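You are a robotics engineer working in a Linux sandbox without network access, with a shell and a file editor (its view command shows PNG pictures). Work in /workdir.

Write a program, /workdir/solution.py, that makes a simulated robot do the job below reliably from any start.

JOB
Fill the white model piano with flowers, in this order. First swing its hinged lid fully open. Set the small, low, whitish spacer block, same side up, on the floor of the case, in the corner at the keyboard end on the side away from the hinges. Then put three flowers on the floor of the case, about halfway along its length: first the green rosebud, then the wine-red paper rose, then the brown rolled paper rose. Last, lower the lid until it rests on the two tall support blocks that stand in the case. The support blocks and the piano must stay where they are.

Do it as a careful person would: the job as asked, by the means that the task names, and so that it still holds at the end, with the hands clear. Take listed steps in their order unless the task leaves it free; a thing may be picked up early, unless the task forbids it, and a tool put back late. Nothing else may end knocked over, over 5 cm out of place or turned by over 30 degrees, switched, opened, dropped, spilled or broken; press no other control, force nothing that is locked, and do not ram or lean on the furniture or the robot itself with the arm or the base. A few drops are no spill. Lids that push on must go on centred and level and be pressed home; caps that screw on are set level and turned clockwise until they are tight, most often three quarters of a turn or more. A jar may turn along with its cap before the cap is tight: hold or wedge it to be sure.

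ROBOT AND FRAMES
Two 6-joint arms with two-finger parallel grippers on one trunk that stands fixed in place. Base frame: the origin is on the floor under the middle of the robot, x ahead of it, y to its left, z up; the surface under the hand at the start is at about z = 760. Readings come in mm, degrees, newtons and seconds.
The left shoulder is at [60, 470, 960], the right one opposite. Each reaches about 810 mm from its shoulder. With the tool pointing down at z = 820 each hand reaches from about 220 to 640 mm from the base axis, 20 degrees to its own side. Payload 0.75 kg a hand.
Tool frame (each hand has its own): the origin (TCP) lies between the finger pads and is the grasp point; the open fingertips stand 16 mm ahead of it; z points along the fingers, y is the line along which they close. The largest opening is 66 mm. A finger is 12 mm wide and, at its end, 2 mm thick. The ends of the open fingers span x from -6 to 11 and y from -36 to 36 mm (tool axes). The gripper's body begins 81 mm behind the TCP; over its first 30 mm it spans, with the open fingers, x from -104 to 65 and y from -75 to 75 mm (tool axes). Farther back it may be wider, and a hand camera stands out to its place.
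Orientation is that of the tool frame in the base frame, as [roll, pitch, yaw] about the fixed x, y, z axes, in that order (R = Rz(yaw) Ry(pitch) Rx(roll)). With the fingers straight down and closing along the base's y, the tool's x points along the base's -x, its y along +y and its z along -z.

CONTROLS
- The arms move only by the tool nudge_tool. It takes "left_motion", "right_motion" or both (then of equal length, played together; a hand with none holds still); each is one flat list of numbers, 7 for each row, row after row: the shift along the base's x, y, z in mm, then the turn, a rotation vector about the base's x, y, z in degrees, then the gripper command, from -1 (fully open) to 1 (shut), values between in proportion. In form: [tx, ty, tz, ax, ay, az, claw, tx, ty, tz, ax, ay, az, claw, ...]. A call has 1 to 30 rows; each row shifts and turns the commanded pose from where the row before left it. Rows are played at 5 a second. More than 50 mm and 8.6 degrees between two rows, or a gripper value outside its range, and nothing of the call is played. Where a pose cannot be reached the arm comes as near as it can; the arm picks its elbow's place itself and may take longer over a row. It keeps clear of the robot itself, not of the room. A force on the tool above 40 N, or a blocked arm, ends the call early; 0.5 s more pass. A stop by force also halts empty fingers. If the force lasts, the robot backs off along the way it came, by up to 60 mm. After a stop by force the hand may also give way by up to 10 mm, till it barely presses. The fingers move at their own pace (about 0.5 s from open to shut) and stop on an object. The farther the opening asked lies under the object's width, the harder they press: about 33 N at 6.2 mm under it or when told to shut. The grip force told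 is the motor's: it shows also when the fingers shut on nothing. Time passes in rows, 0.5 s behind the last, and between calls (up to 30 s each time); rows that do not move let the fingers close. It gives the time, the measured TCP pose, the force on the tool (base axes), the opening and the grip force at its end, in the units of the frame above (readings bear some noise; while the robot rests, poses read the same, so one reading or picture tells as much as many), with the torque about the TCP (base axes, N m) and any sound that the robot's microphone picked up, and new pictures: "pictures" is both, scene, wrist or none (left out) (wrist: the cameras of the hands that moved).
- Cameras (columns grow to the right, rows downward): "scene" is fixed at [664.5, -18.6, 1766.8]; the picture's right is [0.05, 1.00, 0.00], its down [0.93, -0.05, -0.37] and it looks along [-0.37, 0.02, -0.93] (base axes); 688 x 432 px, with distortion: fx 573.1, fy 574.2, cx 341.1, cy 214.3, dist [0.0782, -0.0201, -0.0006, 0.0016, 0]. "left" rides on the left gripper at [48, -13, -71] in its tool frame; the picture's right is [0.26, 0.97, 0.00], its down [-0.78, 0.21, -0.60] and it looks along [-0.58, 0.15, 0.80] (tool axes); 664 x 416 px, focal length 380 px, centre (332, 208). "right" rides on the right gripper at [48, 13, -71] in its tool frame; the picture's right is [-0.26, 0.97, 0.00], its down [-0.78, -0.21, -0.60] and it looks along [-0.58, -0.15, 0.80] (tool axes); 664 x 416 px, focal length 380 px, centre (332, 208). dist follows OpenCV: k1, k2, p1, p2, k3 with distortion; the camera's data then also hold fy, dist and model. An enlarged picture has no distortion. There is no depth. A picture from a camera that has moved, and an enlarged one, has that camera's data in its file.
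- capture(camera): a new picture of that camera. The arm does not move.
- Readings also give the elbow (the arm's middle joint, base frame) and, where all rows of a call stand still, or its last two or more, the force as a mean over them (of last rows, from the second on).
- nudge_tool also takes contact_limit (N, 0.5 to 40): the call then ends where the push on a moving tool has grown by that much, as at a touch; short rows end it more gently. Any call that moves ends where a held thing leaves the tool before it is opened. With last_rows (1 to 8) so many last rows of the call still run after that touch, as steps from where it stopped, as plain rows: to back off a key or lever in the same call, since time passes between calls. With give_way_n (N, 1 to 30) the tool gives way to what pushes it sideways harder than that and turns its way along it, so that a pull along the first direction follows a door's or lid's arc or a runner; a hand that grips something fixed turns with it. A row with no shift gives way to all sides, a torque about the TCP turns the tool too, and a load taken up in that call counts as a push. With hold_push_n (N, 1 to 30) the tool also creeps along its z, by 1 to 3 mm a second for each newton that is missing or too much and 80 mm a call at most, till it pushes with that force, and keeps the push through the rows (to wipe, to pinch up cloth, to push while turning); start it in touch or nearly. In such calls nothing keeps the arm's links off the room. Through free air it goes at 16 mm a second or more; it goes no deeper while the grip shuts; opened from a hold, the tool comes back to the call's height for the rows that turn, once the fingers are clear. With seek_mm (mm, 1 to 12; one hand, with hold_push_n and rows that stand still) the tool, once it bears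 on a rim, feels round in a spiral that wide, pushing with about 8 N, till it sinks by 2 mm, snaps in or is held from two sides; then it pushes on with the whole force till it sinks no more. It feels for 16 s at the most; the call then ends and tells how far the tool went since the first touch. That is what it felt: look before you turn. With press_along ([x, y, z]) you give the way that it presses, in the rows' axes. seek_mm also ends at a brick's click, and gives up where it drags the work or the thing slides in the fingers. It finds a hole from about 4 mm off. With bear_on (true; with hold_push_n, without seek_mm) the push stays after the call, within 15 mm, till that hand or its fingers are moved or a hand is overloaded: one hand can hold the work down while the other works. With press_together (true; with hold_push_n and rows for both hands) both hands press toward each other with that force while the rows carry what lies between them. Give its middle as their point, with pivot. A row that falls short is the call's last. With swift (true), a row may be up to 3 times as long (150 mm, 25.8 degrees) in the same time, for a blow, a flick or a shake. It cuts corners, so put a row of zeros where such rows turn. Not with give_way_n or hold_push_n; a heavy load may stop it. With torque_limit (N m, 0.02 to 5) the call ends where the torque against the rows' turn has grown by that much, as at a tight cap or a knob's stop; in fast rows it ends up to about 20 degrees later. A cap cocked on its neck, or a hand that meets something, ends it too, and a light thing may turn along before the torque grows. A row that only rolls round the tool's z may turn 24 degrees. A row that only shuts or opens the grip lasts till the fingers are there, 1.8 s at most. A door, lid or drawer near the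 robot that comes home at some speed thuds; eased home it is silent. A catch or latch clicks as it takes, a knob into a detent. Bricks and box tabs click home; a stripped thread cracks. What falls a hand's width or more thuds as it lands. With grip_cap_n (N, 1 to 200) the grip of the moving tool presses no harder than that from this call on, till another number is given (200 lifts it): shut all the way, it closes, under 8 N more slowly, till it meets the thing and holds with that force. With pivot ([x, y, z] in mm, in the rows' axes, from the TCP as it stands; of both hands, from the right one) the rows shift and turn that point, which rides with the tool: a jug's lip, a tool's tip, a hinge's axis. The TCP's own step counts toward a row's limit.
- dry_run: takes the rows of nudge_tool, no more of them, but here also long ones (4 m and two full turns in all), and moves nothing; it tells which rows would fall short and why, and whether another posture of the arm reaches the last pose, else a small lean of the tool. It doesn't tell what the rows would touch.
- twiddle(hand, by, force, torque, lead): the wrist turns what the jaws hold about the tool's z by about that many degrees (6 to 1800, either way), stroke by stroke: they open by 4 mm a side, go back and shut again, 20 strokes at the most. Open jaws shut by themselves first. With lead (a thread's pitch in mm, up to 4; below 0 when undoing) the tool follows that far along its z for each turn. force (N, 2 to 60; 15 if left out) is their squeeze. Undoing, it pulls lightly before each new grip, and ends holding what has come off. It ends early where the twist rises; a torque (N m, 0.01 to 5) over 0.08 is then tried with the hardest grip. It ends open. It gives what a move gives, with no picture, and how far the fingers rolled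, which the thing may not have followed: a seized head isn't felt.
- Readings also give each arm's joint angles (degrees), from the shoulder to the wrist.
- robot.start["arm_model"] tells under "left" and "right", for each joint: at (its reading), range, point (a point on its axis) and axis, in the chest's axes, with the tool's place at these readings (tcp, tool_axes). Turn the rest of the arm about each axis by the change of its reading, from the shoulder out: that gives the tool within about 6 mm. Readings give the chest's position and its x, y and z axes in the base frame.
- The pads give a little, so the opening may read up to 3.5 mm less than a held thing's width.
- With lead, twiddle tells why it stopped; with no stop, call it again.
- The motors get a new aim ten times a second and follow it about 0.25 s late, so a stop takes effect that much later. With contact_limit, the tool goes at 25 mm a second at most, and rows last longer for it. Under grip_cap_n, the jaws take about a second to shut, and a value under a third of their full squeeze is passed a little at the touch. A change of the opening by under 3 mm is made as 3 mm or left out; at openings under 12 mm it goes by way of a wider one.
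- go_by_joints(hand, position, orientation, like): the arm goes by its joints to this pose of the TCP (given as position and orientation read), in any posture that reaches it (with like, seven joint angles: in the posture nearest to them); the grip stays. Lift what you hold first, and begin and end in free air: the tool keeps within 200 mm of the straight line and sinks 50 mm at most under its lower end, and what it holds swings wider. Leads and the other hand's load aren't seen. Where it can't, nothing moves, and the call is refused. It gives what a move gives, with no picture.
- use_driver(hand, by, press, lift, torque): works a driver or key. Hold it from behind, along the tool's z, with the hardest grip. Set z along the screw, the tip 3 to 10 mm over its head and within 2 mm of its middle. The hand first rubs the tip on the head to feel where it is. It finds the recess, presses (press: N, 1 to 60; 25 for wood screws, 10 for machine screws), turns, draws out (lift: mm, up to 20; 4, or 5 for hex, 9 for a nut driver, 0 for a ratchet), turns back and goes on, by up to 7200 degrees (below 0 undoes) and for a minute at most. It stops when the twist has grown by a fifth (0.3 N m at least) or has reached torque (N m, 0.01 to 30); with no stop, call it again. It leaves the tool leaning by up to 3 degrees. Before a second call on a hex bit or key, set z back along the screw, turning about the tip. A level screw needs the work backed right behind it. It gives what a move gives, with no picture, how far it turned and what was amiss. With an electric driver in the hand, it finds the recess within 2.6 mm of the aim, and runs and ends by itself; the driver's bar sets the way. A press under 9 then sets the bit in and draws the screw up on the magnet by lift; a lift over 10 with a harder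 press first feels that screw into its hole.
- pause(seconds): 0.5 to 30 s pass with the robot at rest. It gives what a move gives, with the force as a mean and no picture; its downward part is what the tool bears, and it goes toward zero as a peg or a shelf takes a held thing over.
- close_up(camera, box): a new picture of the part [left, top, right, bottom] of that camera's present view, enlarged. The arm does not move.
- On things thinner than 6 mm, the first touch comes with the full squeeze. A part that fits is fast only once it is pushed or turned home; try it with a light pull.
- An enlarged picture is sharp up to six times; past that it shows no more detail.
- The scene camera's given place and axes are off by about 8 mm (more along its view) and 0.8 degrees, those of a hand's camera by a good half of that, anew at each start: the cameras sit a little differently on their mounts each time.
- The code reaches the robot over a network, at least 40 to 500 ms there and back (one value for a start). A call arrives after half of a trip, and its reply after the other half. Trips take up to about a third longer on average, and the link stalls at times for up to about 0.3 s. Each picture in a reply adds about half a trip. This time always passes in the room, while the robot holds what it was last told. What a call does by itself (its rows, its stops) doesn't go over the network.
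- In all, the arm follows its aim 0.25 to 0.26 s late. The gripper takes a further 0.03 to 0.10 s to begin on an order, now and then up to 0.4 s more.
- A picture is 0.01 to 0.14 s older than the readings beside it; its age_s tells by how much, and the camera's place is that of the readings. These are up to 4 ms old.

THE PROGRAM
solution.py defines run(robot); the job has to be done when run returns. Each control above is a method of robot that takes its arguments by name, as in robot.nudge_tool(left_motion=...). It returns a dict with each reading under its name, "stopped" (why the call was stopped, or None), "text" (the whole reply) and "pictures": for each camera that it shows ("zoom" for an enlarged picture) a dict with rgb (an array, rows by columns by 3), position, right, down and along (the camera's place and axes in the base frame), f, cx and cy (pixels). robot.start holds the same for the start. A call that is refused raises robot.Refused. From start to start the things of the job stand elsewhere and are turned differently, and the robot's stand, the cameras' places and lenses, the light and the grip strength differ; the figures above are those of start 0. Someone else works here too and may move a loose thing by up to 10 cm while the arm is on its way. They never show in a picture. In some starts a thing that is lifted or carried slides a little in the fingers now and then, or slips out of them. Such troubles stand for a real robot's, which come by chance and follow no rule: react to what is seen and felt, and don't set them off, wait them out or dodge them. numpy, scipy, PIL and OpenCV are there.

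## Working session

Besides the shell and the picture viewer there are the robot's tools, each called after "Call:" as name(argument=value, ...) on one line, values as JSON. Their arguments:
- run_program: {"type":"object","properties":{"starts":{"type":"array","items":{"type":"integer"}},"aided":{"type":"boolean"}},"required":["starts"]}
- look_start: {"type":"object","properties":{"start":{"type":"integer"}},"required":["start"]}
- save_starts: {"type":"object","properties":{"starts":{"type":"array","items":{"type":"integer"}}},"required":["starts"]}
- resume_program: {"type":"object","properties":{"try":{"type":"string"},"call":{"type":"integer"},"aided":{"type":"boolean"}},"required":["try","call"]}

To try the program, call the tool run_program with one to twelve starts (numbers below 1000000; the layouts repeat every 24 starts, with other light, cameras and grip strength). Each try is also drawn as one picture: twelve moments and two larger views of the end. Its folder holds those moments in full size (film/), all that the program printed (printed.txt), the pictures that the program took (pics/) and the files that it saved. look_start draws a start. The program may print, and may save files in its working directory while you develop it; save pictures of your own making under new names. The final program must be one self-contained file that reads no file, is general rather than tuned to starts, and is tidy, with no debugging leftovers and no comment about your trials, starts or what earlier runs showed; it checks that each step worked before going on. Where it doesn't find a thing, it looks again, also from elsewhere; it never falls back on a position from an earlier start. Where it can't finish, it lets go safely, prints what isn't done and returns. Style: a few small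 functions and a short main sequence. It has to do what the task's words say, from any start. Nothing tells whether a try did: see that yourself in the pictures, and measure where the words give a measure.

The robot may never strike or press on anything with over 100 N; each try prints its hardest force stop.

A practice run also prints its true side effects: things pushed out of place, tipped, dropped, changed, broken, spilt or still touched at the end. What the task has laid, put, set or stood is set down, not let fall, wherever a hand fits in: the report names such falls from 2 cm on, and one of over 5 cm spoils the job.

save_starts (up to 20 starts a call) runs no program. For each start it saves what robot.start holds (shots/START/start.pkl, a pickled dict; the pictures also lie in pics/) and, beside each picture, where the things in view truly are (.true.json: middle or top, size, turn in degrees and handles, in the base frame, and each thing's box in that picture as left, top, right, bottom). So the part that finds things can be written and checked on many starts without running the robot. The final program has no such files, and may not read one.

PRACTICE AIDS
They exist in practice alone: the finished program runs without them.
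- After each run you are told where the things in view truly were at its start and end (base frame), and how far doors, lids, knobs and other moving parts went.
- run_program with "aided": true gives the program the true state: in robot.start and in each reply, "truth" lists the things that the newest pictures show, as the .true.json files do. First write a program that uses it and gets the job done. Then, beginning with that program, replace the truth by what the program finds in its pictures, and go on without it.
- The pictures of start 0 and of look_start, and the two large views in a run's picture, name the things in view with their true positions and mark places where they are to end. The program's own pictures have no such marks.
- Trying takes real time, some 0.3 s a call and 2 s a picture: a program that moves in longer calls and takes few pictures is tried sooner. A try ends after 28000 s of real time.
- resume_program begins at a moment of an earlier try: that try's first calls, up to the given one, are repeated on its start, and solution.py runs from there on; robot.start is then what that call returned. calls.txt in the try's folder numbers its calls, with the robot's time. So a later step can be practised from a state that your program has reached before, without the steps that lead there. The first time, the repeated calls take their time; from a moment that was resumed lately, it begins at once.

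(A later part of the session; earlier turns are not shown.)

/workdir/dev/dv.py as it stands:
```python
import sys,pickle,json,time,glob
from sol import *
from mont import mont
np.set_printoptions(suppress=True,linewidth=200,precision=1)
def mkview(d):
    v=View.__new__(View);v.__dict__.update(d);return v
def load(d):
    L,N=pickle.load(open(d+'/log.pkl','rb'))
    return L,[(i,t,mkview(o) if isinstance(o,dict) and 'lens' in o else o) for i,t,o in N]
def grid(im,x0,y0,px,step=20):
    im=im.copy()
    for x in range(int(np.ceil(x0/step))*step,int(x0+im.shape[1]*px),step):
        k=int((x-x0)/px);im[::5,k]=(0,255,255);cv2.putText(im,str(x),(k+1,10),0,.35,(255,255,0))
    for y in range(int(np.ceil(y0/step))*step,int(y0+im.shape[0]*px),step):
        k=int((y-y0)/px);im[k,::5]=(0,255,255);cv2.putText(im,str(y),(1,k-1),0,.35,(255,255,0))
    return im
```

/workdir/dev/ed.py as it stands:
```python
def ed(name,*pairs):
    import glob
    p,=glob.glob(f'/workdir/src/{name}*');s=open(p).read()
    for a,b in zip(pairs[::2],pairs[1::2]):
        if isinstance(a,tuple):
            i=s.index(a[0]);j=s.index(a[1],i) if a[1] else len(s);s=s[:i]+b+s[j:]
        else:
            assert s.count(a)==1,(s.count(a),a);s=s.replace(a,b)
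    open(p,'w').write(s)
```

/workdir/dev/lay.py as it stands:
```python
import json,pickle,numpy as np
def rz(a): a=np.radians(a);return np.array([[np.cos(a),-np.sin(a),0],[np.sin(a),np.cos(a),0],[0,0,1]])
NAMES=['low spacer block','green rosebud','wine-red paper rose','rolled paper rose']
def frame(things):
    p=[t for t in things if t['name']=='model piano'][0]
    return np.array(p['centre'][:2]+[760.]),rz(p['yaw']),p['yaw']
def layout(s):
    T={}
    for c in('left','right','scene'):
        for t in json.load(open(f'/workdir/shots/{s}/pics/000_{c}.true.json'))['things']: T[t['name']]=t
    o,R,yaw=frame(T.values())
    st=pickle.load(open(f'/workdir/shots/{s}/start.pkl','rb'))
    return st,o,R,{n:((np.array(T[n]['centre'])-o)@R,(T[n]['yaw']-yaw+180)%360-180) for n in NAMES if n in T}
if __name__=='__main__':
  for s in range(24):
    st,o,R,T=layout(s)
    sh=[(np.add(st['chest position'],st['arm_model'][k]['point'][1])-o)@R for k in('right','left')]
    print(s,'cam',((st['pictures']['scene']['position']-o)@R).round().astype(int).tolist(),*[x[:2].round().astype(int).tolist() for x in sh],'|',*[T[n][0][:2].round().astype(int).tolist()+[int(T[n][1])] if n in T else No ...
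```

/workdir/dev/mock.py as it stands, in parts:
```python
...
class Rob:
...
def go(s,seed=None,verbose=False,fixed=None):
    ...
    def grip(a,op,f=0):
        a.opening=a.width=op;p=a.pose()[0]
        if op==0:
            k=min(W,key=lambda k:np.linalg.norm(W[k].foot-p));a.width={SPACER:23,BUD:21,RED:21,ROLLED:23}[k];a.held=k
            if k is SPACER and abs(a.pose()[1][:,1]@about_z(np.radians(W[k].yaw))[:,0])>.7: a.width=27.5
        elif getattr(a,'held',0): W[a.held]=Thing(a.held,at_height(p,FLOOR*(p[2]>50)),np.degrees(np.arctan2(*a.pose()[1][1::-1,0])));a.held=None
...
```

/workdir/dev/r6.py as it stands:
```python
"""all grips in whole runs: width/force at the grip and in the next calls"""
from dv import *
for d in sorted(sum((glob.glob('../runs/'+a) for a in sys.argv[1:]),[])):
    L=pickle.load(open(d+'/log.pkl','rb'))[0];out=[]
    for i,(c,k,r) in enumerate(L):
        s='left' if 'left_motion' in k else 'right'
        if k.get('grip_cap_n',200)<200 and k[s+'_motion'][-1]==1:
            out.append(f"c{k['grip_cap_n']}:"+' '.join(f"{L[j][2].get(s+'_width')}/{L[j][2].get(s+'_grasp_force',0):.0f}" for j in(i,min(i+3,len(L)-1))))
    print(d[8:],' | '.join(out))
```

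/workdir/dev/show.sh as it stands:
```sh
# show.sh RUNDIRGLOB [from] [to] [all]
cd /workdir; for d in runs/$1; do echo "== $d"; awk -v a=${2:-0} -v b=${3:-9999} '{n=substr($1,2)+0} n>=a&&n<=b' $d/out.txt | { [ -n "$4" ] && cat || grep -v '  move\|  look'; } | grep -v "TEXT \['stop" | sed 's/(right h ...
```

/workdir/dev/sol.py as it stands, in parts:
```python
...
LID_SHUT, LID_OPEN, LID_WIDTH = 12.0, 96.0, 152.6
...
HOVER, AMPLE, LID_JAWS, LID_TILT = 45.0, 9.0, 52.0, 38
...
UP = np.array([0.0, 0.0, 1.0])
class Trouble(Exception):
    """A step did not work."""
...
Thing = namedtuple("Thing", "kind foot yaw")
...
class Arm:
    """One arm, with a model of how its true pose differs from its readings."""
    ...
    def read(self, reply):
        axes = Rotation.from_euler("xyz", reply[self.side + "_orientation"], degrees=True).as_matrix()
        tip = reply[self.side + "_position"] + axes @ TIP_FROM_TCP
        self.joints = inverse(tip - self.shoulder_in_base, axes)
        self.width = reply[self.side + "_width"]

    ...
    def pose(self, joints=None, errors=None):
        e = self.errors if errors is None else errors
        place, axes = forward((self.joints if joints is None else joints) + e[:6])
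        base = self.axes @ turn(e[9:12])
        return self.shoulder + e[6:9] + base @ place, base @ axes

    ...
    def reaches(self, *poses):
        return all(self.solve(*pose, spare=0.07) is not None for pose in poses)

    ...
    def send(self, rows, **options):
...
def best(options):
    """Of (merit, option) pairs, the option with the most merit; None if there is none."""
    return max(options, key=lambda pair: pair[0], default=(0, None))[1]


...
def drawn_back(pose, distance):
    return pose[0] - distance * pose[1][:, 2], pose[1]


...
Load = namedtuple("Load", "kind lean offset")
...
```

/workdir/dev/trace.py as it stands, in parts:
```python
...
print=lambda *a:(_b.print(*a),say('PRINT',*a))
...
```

```bash
cd /workdir/dev
python3 - <<'E'
import json
print([json.loads(l)['res'] for l in open('../runs/030_start37/trials.jsonl')][12])
from ed import ed
ed('20','''# size: length, width and height. hue: redness and yellowness against the ground.
# squeeze: the grip's force. parting: how much the fingers open to let go. goal: where it goes.
Kind = namedtuple("Kind", "name size hue squeeze parting goal")''','''# size: length, width and height. hue: redness and yellowness against the ground.
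# tips: the fingertips' height in the grasp. squeeze: the grip's force; the flowers are frail.
# parting: how much the fingers open to let go. goal: where it goes.
Kind = namedtuple("Kind", "name size hue tips squeeze parting goal")''',
'None, 10, 7,','None, 5.3, 10, 7,','(0.0, 0.28), 4, 12,','(0.0, 0.28), 6, 3, 12,','(0.25, 0.06), 4, 15,','(0.25, 0.06), 3.7, 1, 14,','(0.08, 0.23), 4, 9,','(0.08, 0.23), 5, 4, 9,')
ed('40','tips = 3.5 + 0.22 * middle + 3 * abs','tips = kind.tips + 3 * abs',
'def round_lid(top_tilt,','def round_lid(tilts,','(LID_TILT, top_tilt))','tilts)',
('def lid_poses(arm):','def way_round'),'''def lid_poses(arm):
    """round_lid with the tilts, at the shut and the open lid, that the arm reaches and that suit best."""
    for tilts in product(range(LID_TILT, 25, -4), range(LID_TILT, 64, 2)):
        poses = partial(round_lid, tilts)
        if arm.reaches(*[poses(angle) for angle in np.linspace(LID_SHUT, LID_OPEN, 6)],
                       *[drawn_back(poses(angle, 6, 25), back) for angle in (LID_SHUT, LID_OPEN) for back in (0, 25)]):
            return poses
    raise Trouble("the lid is out of reach")


''')
ed('10','accumulate, islice','accumulate, islice, product')
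ed('30','''    def grip(self, opening, force=200):
        self.opening = opening
        self.send(np.zeros((2 if opening else 5, 6)), grip_cap_n=force)''','''    def grip(self, opening, force):
        self.opening = opening
        self.send(np.zeros((2 if opening else 10, 6)), grip_cap_n=force)

    def let_go(self):
        self.grip(self.width + self.load.kind.parting, self.load.kind.squeeze)
        self.load = None''')
ed('60','''        arm.grip(0, kind.squeeze)
        offset = (arm.pose()[0] - grasp.pose[0]) @ grasp.pose[1] * (1, 0, 1)
        arm.load = Load(kind, grasp.lean, offset)
''','''        offset = (arm.pose()[0] - grasp.pose[0]) @ grasp.pose[1] * (1, 0, 1)
        arm.load = Load(kind, grasp.lean, offset)
        arm.grip(0, kind.squeeze)
''','''pose = release.pose[0] + axes @ offset, axes''','''pose = release.pose[0] + axes @ offset + UP, axes''',
'''        arm.grip(arm.width + kind.parting)
        arm.load, self.things[kind] = None, Thing(kind, release.foot, release.yaw)
''','''        arm.let_go()
        self.things[kind] = Thing(kind, release.foot, release.yaw)
''','arm.grip(LID_JAWS)','arm.grip(LID_JAWS, 200)','''                    arm.grip(arm.width + 12)
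                arm.load = None
''','''                    arm.let_go()
''')
E
cat mock.py | head -120; cat m2.sh
```

```text
 goal
"""kinematic mock: tests the planning on all layouts (no pictures)"""
import sol,sys,traceback
from dv import *
from lay import layout,NAMES
from types import SimpleNamespace as NS
class Rob:
    class Refused(Exception): pass
def go(s,seed=None,verbose=False,fixed=None):
    st,o,R,T=layout(s);rob=Rob();rob.start=st;out=[];rows=[0]
    W={k:Thing(k,at_height(T[n][0],0),T[n][1]+(90 if k is RED else 0)) for k,n in zip(KINDS,NAMES)}
    edge=(np.array([488,-78,760.])-o)@R+[237,-177,0]
    if seed is not None:
        rng=np.random.default_rng(seed);k=KINDS[rng.integers(4)]
        while 1:
            a=rng.uniform(0,7);f=W[k].foot+rng.uniform(30,100)*np.array([np.cos(a),np.sin(a),0])
            if f[0]<edge[0]-15 and f[1]>edge[1]+12 and not inside(CASE,f) and room_beside(piano_points(12),f)>25 and all(np.linalg.norm(f-t.foot)>40 for t in W.values() if t.kind is not k): break
        W[k]=Thing(k,f,rng.uniform(0,360));out.append(f'MOVED {k.name[:5]} {f[:2].round()}')
    if fixed: W.update(fixed)
    whole=View(st['pictures']['scene']);whole.place,whole.axes=(whole.place-o)@R,whole.axes@R
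    top=NS(holds=lambda p:(p[...,0]<edge[0])&(p[...,1]>edge[1]),bare_round=lambda p:np.minimum(edge[0]-p[...,0],p[...,1]-edge[1]))
    sol.Scene=lambda r:NS(base_place=-o@R,base_axes=R.T,level=lambda v:0,tiles=[],top=top,whole=whole,look_at=lambda *a:whole)
    def follow(a,path): a.joints=path[-1];rows[0]+=len(path)+7;a.width=a.opening or a.width
    def grip(a,op,f=0):
        a.opening=a.width=op;p=a.pose()[0]
        if op==0:
            k=min(W,key=lambda k:np.linalg.norm(W[k].foot-p));a.width={SPACER:23,BUD:21,RED:21,ROLLED:23}[k];a.held=k
            if k is SPACER and abs(a.pose()[1][:,1]@about_z(np.radians(W[k].yaw))[:,0])>.7: a.width=27.5
        elif getattr(a,'held',0): W[a.held]=Thing(a.held,at_height(p,FLOOR*(p[2]>50)),np.degrees(np.arctan2(*a.pose()[1][1::-1,0])));a.held=None
    Arm.follow,Arm.grip=follow,grip
    Arm.look=lambda a:(a.sightings.append(0),NS(place=a.camera(a.joints,a.errors)[0]))[1];Arm.learn=lambda a,*x:a.sightings.append(0);Arm.find_mount=lambda *a:True
    Job.match=lambda j,v,k,f:(1.,W[k]) if np.abs(W[k].foot-f).max()<40 else (0.,None)
    sol.lid_angle_in=lambda v,e:e
    sol.print=lambda *a:out.append('!!'+' '.join(map(str,a)))
    def pg(*a,**k):
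        r=plan_grasp(*a,**k)
        if sys._getframe(1).f_code.co_name=='close_in' and r: out.append(f'{a[2].kind.name[0]}{r.lean:3d} {r.room:2.0f}')
        return r
    def br(*a):
        r=best_release(*a)
        if sys._getframe(1).f_code.co_name=='set_down' and r: out.append(f'>{r.room:2.0f}'+('' if r.foot[2] else str(r.foot[:2].astype(int)))+' |')
        return r
    sol.plan_grasp,sol.best_release=pg,br
    t=time.time()
    try: sol.run(rob)
    except Exception: out.append(traceback.format_exc()[-600:])
    if verbose or any(x.startswith('!!') or 'Error' in x for x in out): print(s,seed,*dict.fromkeys(out) if not verbose else out,rows[0]//5,'s cpu',round(time.time()-t),flush=True)
if __name__=='__main__':
    for s in eval(sys.argv[1]): go(s%24,s if s>23 else None,s<24 or len(sys.argv)>2)
cd /workdir; python3 dev/build.py dev/trace.py; cd dev; export OMP_NUM_THREADS=1 OPENBLAS_NUM_THREADS=1
python3 mock.py "list($1)[::2]" $2 >/tmp/a1 2>&1 & python3 mock.py "list($1)[1::2]" $2 >/tmp/a2 2>&1; wait
if grep -q Error /tmp/a1 /tmp/a2; then grep -h -m1 -B7 Error /tmp/a1 /tmp/a2 | cut -c1-200 | head -9; else cat /tmp/a1 /tmp/a2 | sort -n | cut -c1-330 | head -40; fi
```

```bash
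cd /workdir/dev && python3 - <<'E'
s=open('mock.py').read()
s=s.replace("    Arm.follow,Arm.grip=follow,grip\n","""    Arm.follow,Arm.grip=follow,grip
    rng2=np.random.default_rng(seed or s)
    def enter(a,sc): _enter(a,sc);a.errors[:6]=np.radians(rng2.normal(0,(.3,.7,.7,2.5,3,2.5)))
    Arm.enter=enter
""").replace("def go(","_enter=Arm.enter\ndef go(").replace("    if seed is not None:\n","    if seed is not None and seed<1000:\n")
open('mock.py','w').write(s)
E
time bash m2.sh 'range(1000,1072)'
```

```text
real	2m51.530s
user	5m39.419s
sys	0m0.215s
```

Call:
run_program(starts=[28,37,41,42,53,56,59,61,62,66,67,71], aided=true)

```text
start 28: the program ran to its end; ended at 752 s after 354 calls; force stops 3, the hardest at 40 N; side effects: bud green on the floor; bud green was dropped, not set down; picture: runs/037_start28/film.png
truly, at the start (base frame, mm): piano lid middle [499.0, -68.0, 873.0], turned to 11.9 degrees (shut 12.0, open 96.0); low spacer block middle [452.0, -214.0, 768.0], turned -113.0 degrees; green rosebud middle [337.0, -132.0, 773.0], turned 62.0 degrees; piano case top [513.0, -57.0, 835.0], turned -135.0 degrees; wine-red paper rose middle [417.0, -167.0, 774.0], turned 135.0 degrees; rolled paper rose middle [591.0, 191.0, 768.0], turned -53.0 degrees; tall support block middle [445.0, -38.0, 853.0], turned -135.0 degrees; tall support block middle [530.0, -124.0, 853.0], turned -135.0 degrees; model piano middle [488.0, -78.0, 808.0], turned -135.0 degrees; sanding block middle [530.0, -361.0, 775.0], turned -45.0 degrees
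truly, at the end (base frame, mm): piano lid middle [551.0, -17.0, 923.0], turned to 96.0 degrees (shut 12.0, open 96.0); low spacer block middle [421.0, -66.0, 843.0], turned 45.0 degrees; piano case front corner top [415.0, -67.0, 835.0], turned -135.0 degrees; piano case top [514.0, -57.0, 835.0], turned -135.0 degrees; wine-red paper rose middle [417.0, -167.0, 774.0], turned 135.0 degrees; rolled paper rose middle [326.0, -30.0, 768.0], turned -133.0 degrees; piece of cream muslin middle [449.0, -721.0, 860.0], its own corners [[473.0, -599.0, 861.0], [329.0, -734.0, 861.0], [422.0, -838.0, 861.0], [566.0, -703.0, 861.0]], 100% lying open; sanding block middle [530.0, -361.0, 775.0], turned -45.0 degrees; sponge middle [647.0, -484.0, 776.0]; tall support block middle [530.0, -124.0, 853.0], turned -135.0 degrees
truly, parts that move: piano lid turns from 12 (shut) to 96 (open) degrees: 11.9 at the start, 11.9 to 96 on the way, 96 at the end
Trouble: the right arm was stopped: stopped in row 3 (right hand): the force on the tool passed its limit at 40 N (the readings are from after the stop); the commanded pose is now the measured one
Trouble: the right arm was stopped: stopped in row 3 (right hand): the force on the tool passed its limit at 40 N (the readings are from after the stop); the commanded pose is now the measured one
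Trouble: the right arm was stopped: stopped in row 3 (right hand): the force on the tool passed its limit at 40 N (the readings are from after the stop); the commanded pose is now the measured one
Trouble: the right hand does not get to its goal
Trouble: there is no room to set the green rosebud down
Trouble: the green rosebud was not found
Trouble: the green rosebud was not found
Trouble: the green rosebud was not found
Trouble: the green rosebud was not found
Trouble: the green rosebud was not found
Not done: set the green rosebud in the case; set the wine-red paper rose in the case; set the rolled paper rose in the case; lower the lid

start 37: the program ran to its end; ended at 342 s after 136 calls; force stops 0; side effects: none; picture: runs/037_start37/film.png
truly, at the start (base frame, mm): piano lid middle [499.0, -68.0, 873.0], turned to 11.9 degrees (shut 12.0, open 96.0); low spacer block middle [434.0, -204.0, 768.0], turned -72.0 degrees; piano case front corner top [415.0, -68.0, 835.0], turned -135.0 degrees; green rosebud middle [330.0, -89.0, 773.0], turned 175.0 degrees; piano case top [513.0, -57.0, 835.0], turned -135.0 degrees; wine-red paper rose middle [380.0, -134.0, 774.0], turned 150.0 degrees; rolled paper rose middle [484.0, 109.0, 768.0], turned -99.0 degrees; tall support block middle [530.0, -124.0, 853.0], turned -135.0 degrees; model piano middle [488.0, -78.0, 808.0], turned -135.0 degrees
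truly, at the end (base frame, mm): piano lid middle [499.0, -68.0, 873.0], turned to 11.9 degrees (shut 12.0, open 96.0); low spacer block middle [423.0, -64.0, 843.0], turned 135.0 degrees; piano case front corner top [415.0, -68.0, 835.0], turned -135.0 degrees; green rosebud middle [503.0, -37.0, 848.0], turned 173.0 degrees; piano case top [513.0, -57.0, 835.0], turned -135.0 degrees; wine-red paper rose middle [527.0, -70.0, 849.0], turned 177.0 degrees; rolled paper rose middle [486.0, -75.0, 843.0], turned 81.0 degrees; sanding block middle [530.0, -361.0, 775.0], turned -45.0 degrees; piece of cream muslin middle [449.0, -721.0, 860.0], its own corners [[473.0, -599.0, 861.0], [329.0, -734.0, 861.0], [422.0, -838.0, 861.0], [566.0, -703.0, 861.0]], 100% lying open; tall support block middle [530.0, -124.0, 853.0], turned -135.0 degrees; sponge middle [647.0, -484.0, 776.0]
truly, parts that move: piano lid turns from 12 (shut) to 96 (open) degrees: 11.9 at the start, 11.9 to 96 on the way, 11.9 at the end

start 41: the program ran to its end; ended at 393 s after 161 calls; force stops 0; side effects: none; picture: runs/037_start41/film.png
truly, at the start (base frame, mm): piano lid middle [499.0, -68.0, 873.0], turned to 11.9 degrees (shut 12.0, open 96.0); low spacer block middle [454.0, -206.0, 768.0], turned 153.0 degrees; piano case front corner top [415.0, -68.0, 835.0], turned -135.0 degrees; green rosebud middle [351.0, -127.0, 773.0], turned -127.0 degrees; piano case top [513.0, -57.0, 835.0], turned -135.0 degrees; wine-red paper rose middle [402.0, -163.0, 774.0], turned 76.0 degrees; rolled paper rose middle [438.0, 85.0, 768.0], turned -179.0 degrees; tall support block middle [530.0, -124.0, 853.0], turned -135.0 degrees; model piano middle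 [488.0, -78.0, 808.0], turned -135.0 degrees
truly, at the end (base frame, mm): piano lid middle [499.0, -68.0, 873.0], turned to 11.9 degrees (shut 12.0, open 96.0); low spacer block middle [420.0, -67.0, 843.0], turned -45.0 degrees; piano case front corner top [415.0, -68.0, 835.0], turned -135.0 degrees; green rosebud middle [499.0, -43.0, 848.0], turned -141.0 degrees; piano case top [513.0, -57.0, 835.0], turned -135.0 degrees; wine-red paper rose middle [523.0, -70.0, 849.0], turned 150.0 degrees; rolled paper rose middle [486.0, -73.0, 843.0], turned -106.0 degrees; piece of cream muslin middle [449.0, -721.0, 860.0], its own corners [[473.0, -599.0, 861.0], [329.0, -734.0, 861.0], [422.0, -838.0, 861.0], [566.0, -703.0, 861.0]], 100% lying open; sanding block middle [530.0, -361.0, 775.0], turned -45.0 degrees; sponge middle [647.0, -484.0, 776.0]; tall support block middle [530.0, -124.0, 853.0], turned -135.0 degrees
truly, parts that move: piano lid turns from 12 (shut) to 96 (open) degrees: 11.9 at the start, 11.9 to 96 on the way, 11.9 at the end

start 42: the program ran to its end; ended at 479 s after 198 calls; force stops 0; side effects: none; picture: runs/037_start42/film.png
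truly, at the start (base frame, mm): piano lid middle [499.0, -68.0, 873.0], turned to 11.9 degrees (shut 12.0, open 96.0); low spacer block middle [444.0, -185.0, 768.0], turned 27.0 degrees; green rosebud middle [311.0, -24.0, 773.0], turned -125.0 degrees; piano case top [513.0, -57.0, 835.0], turned -135.0 degrees; wine-red paper rose middle [359.0, -154.0, 774.0], turned 131.0 degrees; rolled paper rose middle [503.0, 159.0, 768.0], turned -149.0 degrees; tall support block middle [445.0, -38.0, 853.0], turned -135.0 degrees; tall support block middle [530.0, -124.0, 853.0], turned -135.0 degrees; model piano middle [488.0, -78.0, 808.0], turned -135.0 degrees
truly, at the end (base frame, mm): piano lid middle [499.0, -68.0, 873.0], turned to 11.9 degrees (shut 12.0, open 96.0); low spacer block middle [423.0, -64.0, 843.0], turned 50.0 degrees; piano case front corner top [415.0, -67.0, 835.0], turned -135.0 degrees; green rosebud middle [502.0, -38.0, 848.0], turned 14.0 degrees; piano case top [514.0, -57.0, 835.0], turned -135.0 degrees; wine-red paper rose middle [529.0, -67.0, 844.0], turned -92.0 degrees; rolled paper rose middle [488.0, -72.0, 843.0], turned -14.0 degrees; piece of cream muslin middle [449.0, -721.0, 860.0], its own corners [[473.0, -599.0, 861.0], [329.0, -734.0, 861.0], [422.0, -837.0, 861.0], [566.0, -703.0, 861.0]], 100% lying open; sanding block middle [530.0, -361.0, 775.0], turned -45.0 degrees; sponge middle [647.0, -484.0, 776.0]; tall support block middle [530.0, -124.0, 853.0], turned -135.0 degrees
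truly, parts that move: piano lid turns from 12 (shut) to 96 (open) degrees: 11.9 at the start, 11.9 to 96 on the way, 11.9 at the end
Trouble: the right arm was stopped: stopped in row 6 (right hand): the held thing left the tool; the commanded pose is now the measured one
Trouble: the right arm was stopped: stopped in row 5 (right hand): the held thing left the tool; the commanded pose is now the measured one
Trouble: the right arm was stopped: stopped in row 7 (right hand): the held thing left the tool; the commanded pose is now the measured one

start 53: the program ran to its end; ended at 431 s after 163 calls; force stops 1, the hardest at 40 N; side effects: rose wine broken; picture: runs/037_start53/film.png
truly, at the start (base frame, mm): piano lid middle [534.0, -33.0, 873.0], turned to 11.9 degrees (shut 12.0, open 96.0); low spacer block middle [485.0, -165.0, 768.0], turned 101.0 degrees; piano case front corner top [450.0, -32.0, 835.0], turned -135.0 degrees; green rosebud middle [368.0, -47.0, 773.0], turned 15.0 degrees; piano case top [549.0, -22.0, 835.0], turned -135.0 degrees; wine-red paper rose middle [441.0, -124.0, 774.0], turned 103.0 degrees; rolled paper rose middle [578.0, 168.0, 768.0], turned 41.0 degrees; tall support block middle [566.0, -88.0, 853.0], turned -135.0 degrees; model piano middle [523.0, -42.0, 808.0], turned -135.0 degrees
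truly, at the end (base frame, mm): piano lid middle [536.0, -32.0, 873.0], turned to 11.9 degrees (shut 12.0, open 96.0); low spacer block middle [459.0, -28.0, 843.0], turned 50.0 degrees; piano case front corner top [451.0, -31.0, 835.0], turned -135.0 degrees; green rosebud middle [539.0, 1.0, 848.0], turned 65.0 degrees; piano case top [550.0, -20.0, 835.0], turned -135.0 degrees; wine-red paper rose middle [557.0, -41.0, 849.0], turned 98.0 degrees; rolled paper rose middle [521.0, -35.0, 843.0], turned 166.0 degrees; piece of cream muslin middle [484.0, -686.0, 860.0], its own corners [[508.0, -564.0, 861.0], [364.0, -699.0, 861.0], [457.0, -802.0, 861.0], [601.0, -668.0, 861.0]], 100% lying open; sanding block middle [566.0, -325.0, 775.0], turned -45.0 degrees
truly, parts that move: piano lid turns from 12 (shut) to 96 (open) degrees: 11.9 at the start, 11.9 to 96 on the way, 11.9 at the end
Trouble: the right arm was stopped: stopped in row 3 (right hand): the force on the tool passed its limit at 40 N (the readings are from after the stop); the commanded pose is now the measured one

start 56: the program ran to its end; ended at 350 s after 148 calls; force stops 0; side effects: none; picture: runs/037_start56/film.png
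truly, at the start (base frame, mm): piano lid middle [499.0, -68.0, 873.0], turned to 11.9 degrees (shut 12.0, open 96.0); low spacer block middle [424.0, -210.0, 768.0], turned -27.0 degrees; piano case front corner top [415.0, -68.0, 835.0], turned -135.0 degrees; green rosebud middle [319.0, -76.0, 773.0], turned 101.0 degrees; piano case top [513.0, -57.0, 835.0], turned -135.0 degrees; wine-red paper rose middle [380.0, -134.0, 774.0], turned 143.0 degrees; rolled paper rose middle [570.0, 167.0, 768.0], turned -153.0 degrees; tall support block middle [530.0, -124.0, 853.0], turned -135.0 degrees; model piano middle [488.0, -78.0, 808.0], turned -135.0 degrees
truly, at the end (base frame, mm): piano lid middle [499.0, -68.0, 873.0], turned to 11.9 degrees (shut 12.0, open 96.0); low spacer block middle [420.0, -69.0, 843.0], turned -134.0 degrees; piano case front corner top [415.0, -67.0, 835.0], turned -135.0 degrees; green rosebud middle [499.0, -43.0, 848.0], turned 99.0 degrees; piano case top [513.0, -57.0, 835.0], turned -135.0 degrees; wine-red paper rose middle [525.0, -70.0, 849.0], turned 152.0 degrees; rolled paper rose middle [481.0, -70.0, 843.0], turned -19.0 degrees; piece of cream muslin middle [449.0, -721.0, 860.0], its own corners [[473.0, -599.0, 861.0], [329.0, -734.0, 861.0], [422.0, -838.0, 861.0], [566.0, -703.0, 861.0]], 100% lying open; sanding block middle [530.0, -361.0, 775.0], turned -45.0 degrees; tall support block middle [530.0, -124.0, 853.0], turned -135.0 degrees; sponge middle [647.0, -484.0, 776.0]
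truly, parts that move: piano lid turns from 12 (shut) to 96 (open) degrees: 11.9 at the start, 11.9 to 96 on the way, 11.9 at the end
Trouble: no hand reaches the rolled paper rose

start 59: the program ran to its end; ended at 380 s after 172 calls; force stops 0; side effects: none; picture: runs/037_start59/film.png
truly, at the start (base frame, mm): piano lid middle [499.0, -68.0, 873.0], turned to 11.9 degrees (shut 12.0, open 96.0); low spacer block middle [450.0, -194.0, 768.0], turned -173.0 degrees; piano case front corner top [415.0, -68.0, 835.0], turned -135.0 degrees; green rosebud middle [302.0, -59.0, 773.0], turned 165.0 degrees; piano case top [513.0, -57.0, 835.0], turned -135.0 degrees; wine-red paper rose middle [366.0, -166.0, 774.0], turned -114.0 degrees; rolled paper rose middle [516.0, 143.0, 768.0], turned -20.0 degrees; tall support block middle [530.0, -124.0, 853.0], turned -135.0 degrees; model piano middle [488.0, -78.0, 808.0], turned -135.0 degrees
truly, at the end (base frame, mm): piano lid middle [499.0, -68.0, 873.0], turned to 11.9 degrees (shut 12.0, open 96.0); low spacer block middle [422.0, -66.0, 843.0], turned -131.0 degrees; piano case front corner top [415.0, -68.0, 835.0], turned -135.0 degrees; green rosebud middle [502.0, -37.0, 848.0], turned 106.0 degrees; piano case top [513.0, -57.0, 835.0], turned -135.0 degrees; wine-red paper rose middle [529.0, -69.0, 849.0], turned -27.0 degrees; rolled paper rose middle [481.0, -64.0, 843.0], turned 161.0 degrees; sanding block middle [530.0, -361.0, 775.0], turned -45.0 degrees; piece of cream muslin middle [449.0, -721.0, 860.0], its own corners [[473.0, -599.0, 861.0], [329.0, -734.0, 861.0], [422.0, -838.0, 861.0], [566.0, -703.0, 861.0]], 100% lying open; tall support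 block middle [530.0, -124.0, 853.0], turned -135.0 degrees; sponge middle [647.0, -484.0, 776.0]
truly, parts that move: piano lid turns from 12 (shut) to 96 (open) degrees: 11.9 at the start, 11.9 to 96 on the way, 11.9 at the end
Trouble: the green rosebud is not where it was

start 61: the program ran to its end; ended at 445 s after 154 calls; force stops 0; side effects: rose wine broken; picture: runs/037_start61/film.png
truly, at the start (base frame, mm): piano lid middle [499.0, -68.0, 873.0], turned to 11.9 degrees (shut 12.0, open 96.0); low spacer block middle [434.0, -204.0, 768.0], turned -72.0 degrees; piano case front corner top [415.0, -68.0, 835.0], turned -135.0 degrees; green rosebud middle [330.0, -89.0, 773.0], turned 175.0 degrees; piano case top [513.0, -57.0, 835.0], turned -135.0 degrees; wine-red paper rose middle [380.0, -134.0, 774.0], turned 150.0 degrees; rolled paper rose middle [484.0, 109.0, 768.0], turned -99.0 degrees; model piano middle [488.0, -78.0, 808.0], turned -135.0 degrees; tall support block middle [530.0, -124.0, 853.0], turned -135.0 degrees
truly, at the end (base frame, mm): piano lid middle [499.0, -68.0, 873.0], turned to 11.9 degrees (shut 12.0, open 96.0); low spacer block middle [420.0, -69.0, 843.0], turned 135.0 degrees; piano case front corner top [415.0, -68.0, 835.0], turned -135.0 degrees; green rosebud middle [499.0, -40.0, 848.0], turned 150.0 degrees; piano case top [513.0, -57.0, 835.0], turned -135.0 degrees; wine-red paper rose middle [527.0, -71.0, 849.0], turned 168.0 degrees; rolled paper rose middle [484.0, -72.0, 843.0], turned 71.0 degrees; sanding block middle [530.0, -361.0, 775.0], turned -45.0 degrees; piece of cream muslin middle [449.0, -721.0, 860.0], its own corners [[473.0, -599.0, 861.0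], [329.0, -734.0, 861.0], [422.0, -837.0, 861.0], [566.0, -703.0, 861.0]], 100% lying open; tall support block middle [530.0, -124.0, 853.0], turned -135.0 degrees; sponge middle [647.0, -484.0, 776.0]
truly, parts that move: piano lid turns from 12 (shut) to 96 (open) degrees: 11.9 at the start, 11.9 to 96 on the way, 11.9 at the end

start 62: the program ran to its end; ended at 116 s after 67 calls; force stops 0; side effects: rose rolled on the floor; rose rolled was dropped, not set down; rolled paper rose was let fall 97 cm into its place; picture: runs/037_start62/film.png
truly, at the start (base frame, mm): piano lid middle [499.0, -68.0, 873.0], turned to 11.9 degrees (shut 12.0, open 96.0); low spacer block middle [465.0, -206.0, 768.0], turned -31.0 degrees; piano case front corner top [415.0, -68.0, 835.0], turned -135.0 degrees; green rosebud middle [368.0, -124.0, 773.0], turned -21.0 degrees; piano case top [513.0, -57.0, 835.0], turned -135.0 degrees; wine-red paper rose middle [398.0, -182.0, 774.0], turned 32.0 degrees; rolled paper rose middle [549.0, 114.0, 768.0], turned 155.0 degrees; tall support block middle [445.0, -38.0, 853.0], turned -135.0 degrees; tall support block middle [530.0, -124.0, 853.0], turned -135.0 degrees; model piano middle [488.0, -78.0, 808.0], turned -135.0 degrees; sanding block middle [530.0, -361.0, 775.0], turned -45.0 degrees
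truly, at the end (base frame, mm): piano lid middle [499.0, -68.0, 873.0], turned to 11.9 degrees (shut 12.0, open 96.0); low spacer block middle [465.0, -206.0, 768.0], turned -31.0 degrees; green rosebud middle [368.0, -124.0, 773.0], turned -21.0 degrees; piano case top [513.0, -57.0, 835.0], turned -135.0 degrees; wine-red paper rose middle [398.0, -182.0, 774.0], turned 32.0 degrees; rolled paper rose middle [269.0, 61.0, 10.0], turned 130.0 degrees; sanding block middle [530.0, -361.0, 775.0], turned -45.0 degrees; piece of cream muslin middle [449.0, -721.0, 860.0], its own corners [[473.0, -599.0, 861.0], [329.0, -734.0, 861.0], [422.0, -838.0, 861.0], [566.0, -703.0, 861.0]], 100% lying open; sponge middle [647.0, -484.0, 776.0]
truly, parts that move: piano lid turns from 12 (shut) to 96 (open) degrees: 11.9 at the start, 11.9 to 11.9 on the way, 11.9 at the end
Trouble: the rolled paper rose is not where it was
Trouble: the left arm was stopped: stopped in row 10 (left hand): the held thing left the tool; the commanded pose is now the measured one
Trouble: no hand reaches the rolled paper rose
Trouble: no hand reaches the rolled paper rose
Trouble: no hand reaches the rolled paper rose
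Trouble: no hand reaches the rolled paper rose
Not done: bring the things within reach; open the lid; set the spacer block in the case; set the green rosebud in the case; set the wine-red paper rose in the case; set the rolled paper rose in the case; lower the lid

start 66: the program ran to its end; ended at 389 s after 176 calls; force stops 0; side effects: wine-red paper rose was let fall 4 cm into its place; picture: runs/037_start66/film.png
truly, at the start (base frame, mm): piano lid middle [499.0, -68.0, 873.0], turned to 11.9 degrees (shut 12.0, open 96.0); low spacer block middle [444.0, -185.0, 768.0], turned 27.0 degrees; piano case front corner top [415.0, -68.0, 835.0], turned -135.0 degrees; green rosebud middle [311.0, -24.0, 773.0], turned -125.0 degrees; piano case top [513.0, -57.0, 835.0], turned -135.0 degrees; wine-red paper rose middle [359.0, -154.0, 774.0], turned 131.0 degrees; rolled paper rose middle [503.0, 159.0, 768.0], turned -149.0 degrees; tall support block middle [530.0, -124.0, 853.0], turned -135.0 degrees; model piano middle [488.0, -78.0, 808.0], turned -135.0 degrees; sanding block middle [530.0, -361.0, 775.0], turned -45.0 degrees
truly, at the end (base frame, mm): piano lid middle [545.0, -22.0, 923.0], turned to 89.3 degrees (shut 12.0, open 96.0); low spacer block middle [422.0, -65.0, 843.0], turned 50.0 degrees; piano case front corner top [415.0, -68.0, 835.0], turned -135.0 degrees; green rosebud middle [501.0, -38.0, 848.0], turned 8.0 degrees; piano case top [513.0, -57.0, 835.0], turned -135.0 degrees; wine-red paper rose middle [527.0, -70.0, 849.0], turned 149.0 degrees; rolled paper rose middle [487.0, -72.0, 843.0], turned 155.0 degrees; piece of cream muslin middle [449.0, -721.0, 860.0], its own corners [[473.0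, -599.0, 861.0], [329.0, -734.0, 861.0], [422.0, -838.0, 861.0], [566.0, -703.0, 861.0]], 100% lying open; sanding block middle [530.0, -361.0, 775.0], turned -45.0 degrees; sponge middle [647.0, -484.0, 776.0]; tall support block middle [530.0, -124.0, 853.0], turned -135.0 degrees
truly, parts that move: piano lid turns from 12 (shut) to 96 (open) degrees: 11.9 at the start, 11.9 to 96 on the way, 89.3 at the end
Trouble: the right arm was stopped: stopped in row 10 (right hand): the held thing left the tool; the commanded pose is now the measured one

start 67: the program ran to its end; ended at 370 s after 158 calls; force stops 0; side effects: none; picture: runs/037_start67/film.png
truly, at the start (base frame, mm): piano lid middle [499.0, -68.0, 873.0], turned to 11.9 degrees (shut 12.0, open 96.0); low spacer block middle [441.0, -212.0, 768.0], turned -1.0 degrees; piano case front corner top [415.0, -68.0, 835.0], turned -135.0 degrees; green rosebud middle [350.0, -114.0, 773.0], turned 119.0 degrees; piano case top [513.0, -57.0, 835.0], turned -135.0 degrees; wine-red paper rose middle [381.0, -158.0, 774.0], turned 45.0 degrees; rolled paper rose middle [494.0, 76.0, 768.0], turned -28.0 degrees; tall support block middle [445.0, -38.0, 853.0], turned -135.0 degrees; tall support block middle [530.0, -124.0, 853.0], turned -135.0 degrees; model piano middle [488.0, -78.0, 808.0], turned -135.0 degrees; sanding block middle [530.0, -361.0, 775.0], turned -45.0 degrees
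truly, at the end (base frame, mm): piano lid middle [499.0, -68.0, 873.0], turned to 11.9 degrees (shut 12.0, open 96.0); low spacer block middle [421.0, -66.0, 843.0], turned 50.0 degrees; piano case front corner top [415.0, -68.0, 835.0], turned -135.0 degrees; green rosebud middle [500.0, -35.0, 848.0], turned 39.0 degrees; piano case top [513.0, -57.0, 835.0], turned -135.0 degrees; wine-red paper rose middle [523.0, -72.0, 849.0], turned 11.0 degrees; rolled paper rose middle [481.0, -71.0, 843.0], turned 79.0 degrees; piece of cream muslin middle [449.0, -721.0, 860.0], its own corners [[473.0, -599.0, 861.0], [329.0, -734.0, 861.0], [422.0, -838.0, 861.0], [566.0, -703.0, 861.0]], 100% lying open; sanding block middle [530.0, -361.0, 775.0], turned -45.0 degrees; sponge middle [647.0, -484.0, 776.0]; tall support block middle [530.0, -124.0, 853.0], turned -135.0 degrees
truly, parts that move: piano lid turns from 12 (shut) to 96 (open) degrees: 11.9 at the start, 11.9 to 96 on the way, 11.9 at the end

start 71: the program ran to its end; ended at 427 s after 150 calls; force stops 0; side effects: none; picture: runs/037_start71/film.png
truly, at the start (base frame, mm): piano lid middle [499.0, -68.0, 873.0], turned to 11.9 degrees (shut 12.0, open 96.0); low spacer block middle [431.0, -219.0, 768.0], turned 24.0 degrees; piano case front corner top [415.0, -68.0, 835.0], turned -135.0 degrees; green rosebud middle [309.0, -49.0, 773.0], turned 128.0 degrees; piano case top [513.0, -57.0, 835.0], turned -135.0 degrees; wine-red paper rose middle [403.0, -150.0, 774.0], turned 66.0 degrees; rolled paper rose middle [636.0, 134.0, 768.0], turned 105.0 degrees; tall support block middle [530.0, -124.0, 853.0], turned -135.0 degrees; model piano middle [488.0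, -78.0, 808.0], turned -135.0 degrees
truly, at the end (base frame, mm): piano lid middle [499.0, -68.0, 873.0], turned to 11.9 degrees (shut 12.0, open 96.0); low spacer block middle [424.0, -66.0, 843.0], turned 49.0 degrees; piano case front corner top [415.0, -68.0, 835.0], turned -135.0 degrees; green rosebud middle [501.0, -36.0, 848.0], turned -148.0 degrees; piano case top [513.0, -57.0, 835.0], turned -135.0 degrees; wine-red paper rose middle [526.0, -70.0, 849.0], turned 147.0 degrees; rolled paper rose middle [484.0, -72.0, 843.0], turned 59.0 degrees; piece of cream muslin middle [449.0, -721.0, 860.0], its own corners [[473.0, -599.0, 861.0], [329.0, -734.0, 861.0], [422.0, -838.0, 861.0], [566.0, -703.0, 861.0]], 100% lying open; sanding block middle [530.0, -361.0, 775.0], turned -45.0 degrees; sponge middle [647.0, -484.0, 776.0]
truly, parts that move: piano lid turns from 12 (shut) to 96 (open) degrees: 11.9 at the start, 11.9 to 96 on the way, 11.9 at the end
```

```bash
cd /workdir; for d in runs/037*; do echo $d $(cat $d/printed.txt | cut -c1-90 | tr '\n' '|'); done | cut -c1-500; cd dev; python3 r6.py '037*' | cut -c1-170
```

```text
runs/037_start28 Trouble: the right arm was stopped: stopped in row 3 (right hand): the force on the tool p|Trouble: the right arm was stopped: stopped in row 3 (right hand): the force on the tool p|Trouble: the right arm was stopped: stopped in row 3 (right hand): the force on the tool p|Trouble: the right hand does not get to its goal|Trouble: there is no room to set the green rosebud down|Trouble: the green rosebud was not found|Trouble: the green rosebud was not found|Trouble: the green rose
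runs/037_start37
runs/037_start41
runs/037_start42 Trouble: the right arm was stopped: stopped in row 6 (right hand): the held thing left the|Trouble: the right arm was stopped: stopped in row 5 (right hand): the held thing left the|Trouble: the right arm was stopped: stopped in row 7 (right hand): the held thing left the|
runs/037_start53 Trouble: the right arm was stopped: stopped in row 3 (right hand): the force on the tool p|
runs/037_start56 Trouble: no hand reaches the rolled paper rose|
runs/037_start59 Trouble: the green rosebud is not where it was|
runs/037_start61
runs/037_start62 Trouble: the rolled paper rose is not where it was|Trouble: the left arm was stopped: stopped in row 10 (left hand): the held thing left the |Trouble: no hand reaches the rolled paper rose|Trouble: no hand reaches the rolled paper rose|Trouble: no hand reaches the rolled paper rose|Trouble: no hand reaches the rolled paper rose|Not done: bring the things within reach; open the lid; set the spacer block in the case; s|
runs/037_start66 Trouble: the right arm was stopped: stopped in row 10 (right hand): the held thing left th|
runs/037_start67
runs/037_start71
037_start28 c4:23.8/3 23.8/3 | c10:22.9/8 22.9/9 | c3:20.6/4 20.6/4
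037_start37 c4:22.8/3 22.8/3 | c10:27.8/9 27.8/9 | c3:17.0/4 19.2/3 | c1:20.9/3 20.9/3 | c4:21.8/5 21.8/4
037_start41 c4:21.4/6 21.4/6 | c10:27.9/9 27.9/9 | c3:19.4/3 19.7/5 | c1:21.1/3 21.1/3 | c4:22.1/4 22.1/4
037_start42 c4:23.3/4 23.0/3 | c10:23.0/8 23.0/9 | c3:19.6/4 19.6/4 | c1:23.0/1 16.0/0 | c1:28.6/5 24.5/2 | c1:28.6/1 28.1/0 | c1:22.1/2 22.1/2 | c4:23.0/6 23.0/6
037_start53 c4:22.9/3 22.9/3 | c10:22.9/8 22.9/8 | c3:21.3/3 21.3/3 | c1:16.9/9 16.4/4 | c4:23.4/3 23.4/4
037_start56 c4:22.9/3 22.9/3 | c10:22.9/8 22.9/9 | c3:17.9/5 17.9/4 | c1:24.2/0 24.2/1 | c4:23.7/5 23.7/6
037_start59 c4:23.3/4 23.1/4 | c10:23.0/9 23.0/9 | c3:21.8/4 21.9/5 | c1:23.3/2 23.1/1 | c4:23.6/4 23.1/3
037_start61 c4:22.2/4 21.9/4 | c10:27.8/9 27.8/9 | c3:21.0/4 22.6/2 | c1:18.9/10 18.4/3 | c4:22.6/3 22.6/3
037_start62 c4:22.8/5 22.4/5
037_start66 c4:21.2/4 21.2/5 | c10:22.8/9 22.8/9 | c3:20.4/3 20.4/4 | c1:24.4/0 24.4/0 | c1:20.8/3 20.8/2 | c4:23.2/4 23.2/5
037_start67 c4:23.9/3 23.9/3 | c10:23.0/9 23.0/8 | c3:25.1/2 25.1/1 | c1:25.3/1 25.3/1 | c4:21.9/4 21.9/4
037_start71 c4:23.0/4 23.0/4 | c10:22.8/10 22.8/9 | c3:24.8/2 24.8/2 | c1:22.0/2 22.0/2 | c4:22.2/4 22.2/4
```

```bash
cd /workdir && cp -r src dev/src_037
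N=45 bash dev/show.sh 037_start28 72 112 all; N=22 bash dev/show.sh 037_start66 160 999 all
```

```text
== runs/037_start28
[72] move right 4 to [ 40. -64. 124.9] err [ 3.8 -0.2 -1. ] q [ 50. 19. 103. -6. 21. 101.] F [-1.8, -3.5, -3.4] w 52.0
[74] move right 28 to [-66.3 -64. 228.9] err [-1. 1.5 1.7] q [49. 32. 62. -1. 45. 94.] F [0.9, 1.7, 0.3] w 52.0
[75] look right True cam surprise [ 0. -0.2 -0.1] tip [-67.4 -62.6 230.6] moved [-0.1 -0.1 0. ] res [-0. 0.1 0. ]
[76] move right 21 to [-107.9 -64. 216.8] err [-0.7 -0.6 0.3] q [49. 43. 46. -1. 50. 93.] F [13.8, 15.5, 6.7] w 52.0
[77] move right 6 to [-103.6 -64. 216.5] err [ 1.6 -1.3 -7.4] q [49. 41. 49. -1. 49. 93.] F [-10.4, -9.9, -7.8] w 52.0
[78] move right 7 to [-106.3 -64. 241.4] err [-1.6 0.2 7. ] q [49. 43. 40. -1. 55. 92.] F [15.5, 18.2, 8.8] w 52.0
[79] look right True cam surprise [ 0.3 -0.1 -0.2] tip [-107.4 -63.8 248. ] moved [ 0.4 -0. -0.2] res [-0.1 0.1 0. ]
[80] move right 3 to [-90.9 -64. 261.1] err [ -9.9 -1. -11.8] q [49. 41. 42. -1. 55. 93.] F [-22.6, -24.9, -10.6] w 52.0
[80] PRINT Trouble: the right arm was stopped: stopped in row 3 : the force on the tool passed its limit at 40 N (the readings are from after the stop)
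[80] free_hands -> None
[82] TEXT ['heard: thud']
[82] move right 9 to [ 78.5 -64. 150.8] err [ -2.7 -0.8 -12. ] q [ 51. 13. 109. -7. 22. 101.] F [3.1, 4.2, -4.0] w 52.0
[83] move right 2 to [ 64.5 -64. 130.1] err [ 1.9 -0.3 -15.1] q [ 51. 17. 108. -8. 19. 103.] F [-1.0, -2.4, -2.2] w 52.0
[84] look right True cam surprise [-0. 0.3 0.2] tip [ 66.4 -64.1 115.2] moved [0.1 0.1 0.1] res [ 0. -0.1 -0.1]
[84] lid_angle_in 12.00 -> 12.00
[85] move right 2 to [ 64.5 -64. 130.1] err [ 0.2 -0.1 -3.2] q [ 51. 16. 108. -6. 19. 100.] F [5.8, 7.6, 0.2] w 52.0
[86] move right 4 to [ 40. -64. 124.9] err [0.6 1.7 1.1] q [ 50. 19. 103. -6. 20. 100.] F [-2.6, -4.2, -2.1] w 52.0
[88] move right 28 to [-66.3 -64. 228.9] err [ 0.4 -0.6 2.2] q [49. 32. 62. -1. 46. 94.] F [-5.1, -5.7, -1.2] w 52.0
[89] look right True cam surprise [0.1 0. 0.2] tip [-66.1 -64.6 231.3] moved [-0.1 0. 0.1] res [-0. -0. -0.1]
[90] move right 21 to [-107.9 -64. 216.8] err [-1.3 -1.8 -0.8] q [49. 43. 45. -1. 50. 93.] F [13.0, 15.7, 4.7] w 52.0
[91] move right 6 to [-103.6 -64. 216.5] err [ 0.4 1.5 -7.1] q [49. 42. 49. -2. 48. 93.] F [0.8, 0.8, -4.0] w 52.0
[92] move right 7 to [-106.3 -64. 241.4] err [-0.6 -0. 7.9] q [49. 43. 40. -1. 56. 93.] F [-17.2, -19.4, -10.6] w 52.0
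[93] look right True cam surprise [0.4 0.2 0.2] tip [-106.7 -64. 250.2] moved [ 0.2 0. -0. ] res [-0.2 -0.1 -0.2]
[94] move right 2 to [-90.9 -64. 261.1] err [-7.4 0.6 -8.4] q [49. 40. 43. -1. 55. 93.] F [-21.3, -25.6, -9.6] w 52.0
[94] PRINT Trouble: the right arm was stopped: stopped in row 3 : the force on the tool passed its limit at 40 N (the readings are from after the stop)
[94] free_hands -> None
[96] TEXT ['heard: thud']
[96] move right 9 to [ 78.5 -64. 150.8] err [ -0.8 -2. -11.6] q [ 51. 12. 110. -7. 22. 102.] F [0.9, -0.5, -1.5] w 52.0
[97] move right 2 to [ 64.5 -64. 130.1] err [ 2.9 -2.8 -14.4] q [ 51. 17. 108. -7. 19. 102.] F [0.9, 1.4, -0.1] w 52.0
[98] look right True cam surprise [-0.2 0.1 -0. ] tip [ 67.3 -66.7 115.8] moved [0.1 0.1 0. ] res [ 0.1 -0.1 0. ]
[98] lid_angle_in 12.00 -> 11.75
[99] move right 2 to [ 64.5 -64. 130.1] err [-1.2 2.2 -2.7] q [ 50. 16. 108. -7. 20. 101.] F [-2.2, -3.1, -2.2] w 52.0
[100] move right 4 to [ 40. -64. 124.9] err [-0.2 0.8 3.9] q [ 50. 19. 102. -6. 21. 99.] F [-0.7, -1.3, -0.7] w 52.0
[102] move right 28 to [-66.3 -64. 228.9] err [-0.2 -0.8 0.7] q [49. 32. 62. -2. 45. 94.] F [-2.9, -2.8, -0.4] w 52.0
[103] look right True cam surprise [ 0.1 0.2 -0. ] tip [-66.7 -64.7 229.8] moved [-0.1 0.1 0.1] res [-0. -0.2 0. ]
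[104] move right 21 to [-107.9 -64. 216.8] err [-1.3 1.3 0.6] q [49. 43. 45. -1. 51. 93.] F [-13.2, -13.9, -6.1] w 52.0
[105] move right 6 to [-103.6 -64. 216.5] err [-1. 1.2 -8.7] q [49. 42. 48. -1. 48. 93.] F [6.3, 4.7, -2.6] w 52.0
[106] move right 7 to [-106.3 -64. 241.4] err [-0.2 -0.5 3.1] q [49. 43. 41. -1. 55. 93.] F [18.1, 22.0, 8.0] w 52.0
[107] look right True cam surprise [ 0.2 -0.1 0. ] tip [-106.2 -64.4 244.3] moved [ 0.1 -0.1 -0.1] res [-0.1 0.1 -0. ]
[108] move right 3 to [-90.9 -64. 261.1] err [-1. 0.5 -1.9] q [49. 38. 46. -1. 54. 93.] F [-6.9, -8.6, -7.1] w 52.0
[108] lid_angle_in 96.00 -> 96.50
[109] move right 17 to [352.2 173.7 340.2] err [ 0.3 -0. 6.8] q [ 5. -10. 89. 1. 100. 5.] F [10.6, 1.5, 9.4] w 52.0
[111] find spacer -> [121.2 71.1 0. ] 21 T [121.6 70.7 8. ] tilt 0
[111] plan -> [121.2 71.1 0. ] yaw 201 lean -5 open 44 room 9.8
== runs/037_start66
[160] move right 14 to [348.4 171.4 339. ] err [ 0.3 -4.2 7.6] q [ 6. -10. 89. 0. 100. 5.] F [-5.3, -0.3, -6.2] w 32.0
[162] find rolled -> [-3. -4.4 75. ] 77 T [-3.5 -4.9 83. ] tilt 0
[164] move right 17 to [-89.5 -64. 260. ] err [-0.2 2.8 -3.7] q [47. 37. 48. 1. 54. 92.] F [-9.4, -9.6, -5.2] w 52.0
[165] move right 3 to [-105.5 -64. 240.8] err [-0.8 -1.1 -2.4] q [48. 43. 42. 1. 55. 93.] F [2.7, 2.8, 0.6] w 52.0
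[166] look right True cam surprise [ 0.3 0.4 -0.4] tip [-106.3 -64.8 238.3] moved [ 0.1 0.3 -0.3] res [-0.1 -0.2 0.2]
[166] lid_angle_in 96.00 -> 96.50
[167] move right 4 to [-102.9 -64. 216. ] err [ 1.5 0.6 -5.4] q [48. 41. 51. -0. 48. 94.] F [18.3, 19.3, 4.0] w 52.0
[169] move right 28 to [ 19.5 -64. 185.2] err [-0.7 -2. 4.2] q [49. 18. 91. -2. 35. 96.] F [9.6, 10.4, 2.0] w 52.0
[170] look right True cam surprise [-0.1 0.2 0.1] tip [ 19.1 -66. 189.3] moved [ 0.1 -0. 0.2] res [ 0.1 -0.2 -0. ]
[171] move right 21 to [ 38.8 -64. 130.7] err [ 2.5 0.5 -0.9] q [ 49. 20. 100. -2. 27. 97.] F [-2.0, -2.9, -5.1] w 52.0
[172] move right 6 to [ 40. -64. 124.9] err [-3. -0.1 2.1] q [ 49. 21. 100. -2. 25. 98.] F [6.2, 8.9, 0.3] w 52.0
[173] move right 6 to [ 64.5 -64. 130.1] err [ 0.9 -1. 2.1] q [ 49. 16. 106. -4. 24. 100.] F [1.5, 3.2, -0.1] w 52.0
[174] look right True cam surprise [-0.1 0.2 0. ] tip [ 65.4 -65. 132.2] moved [ 0. -0. 0.] res [ 0.1 -0.2 -0. ]
[175] move right 3 to [ 78.5 -64. 150.8] err [0.1 0.6 0.5] q [ 49. 12. 108. -4. 27. 99.] F [5.0, 4.8, 0.4] w 52.0
[175] lid_angle_in 12.00 -> 13.00
[176] move right 13 to [348.5 171.5 339.1] err [-0.9 0.4 1.2] q [ 5. -9. 90. 0. 100. 5.] F [-0.1, -0.1, 0.5] w 52.0
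[176] real 513 cpu 44
```

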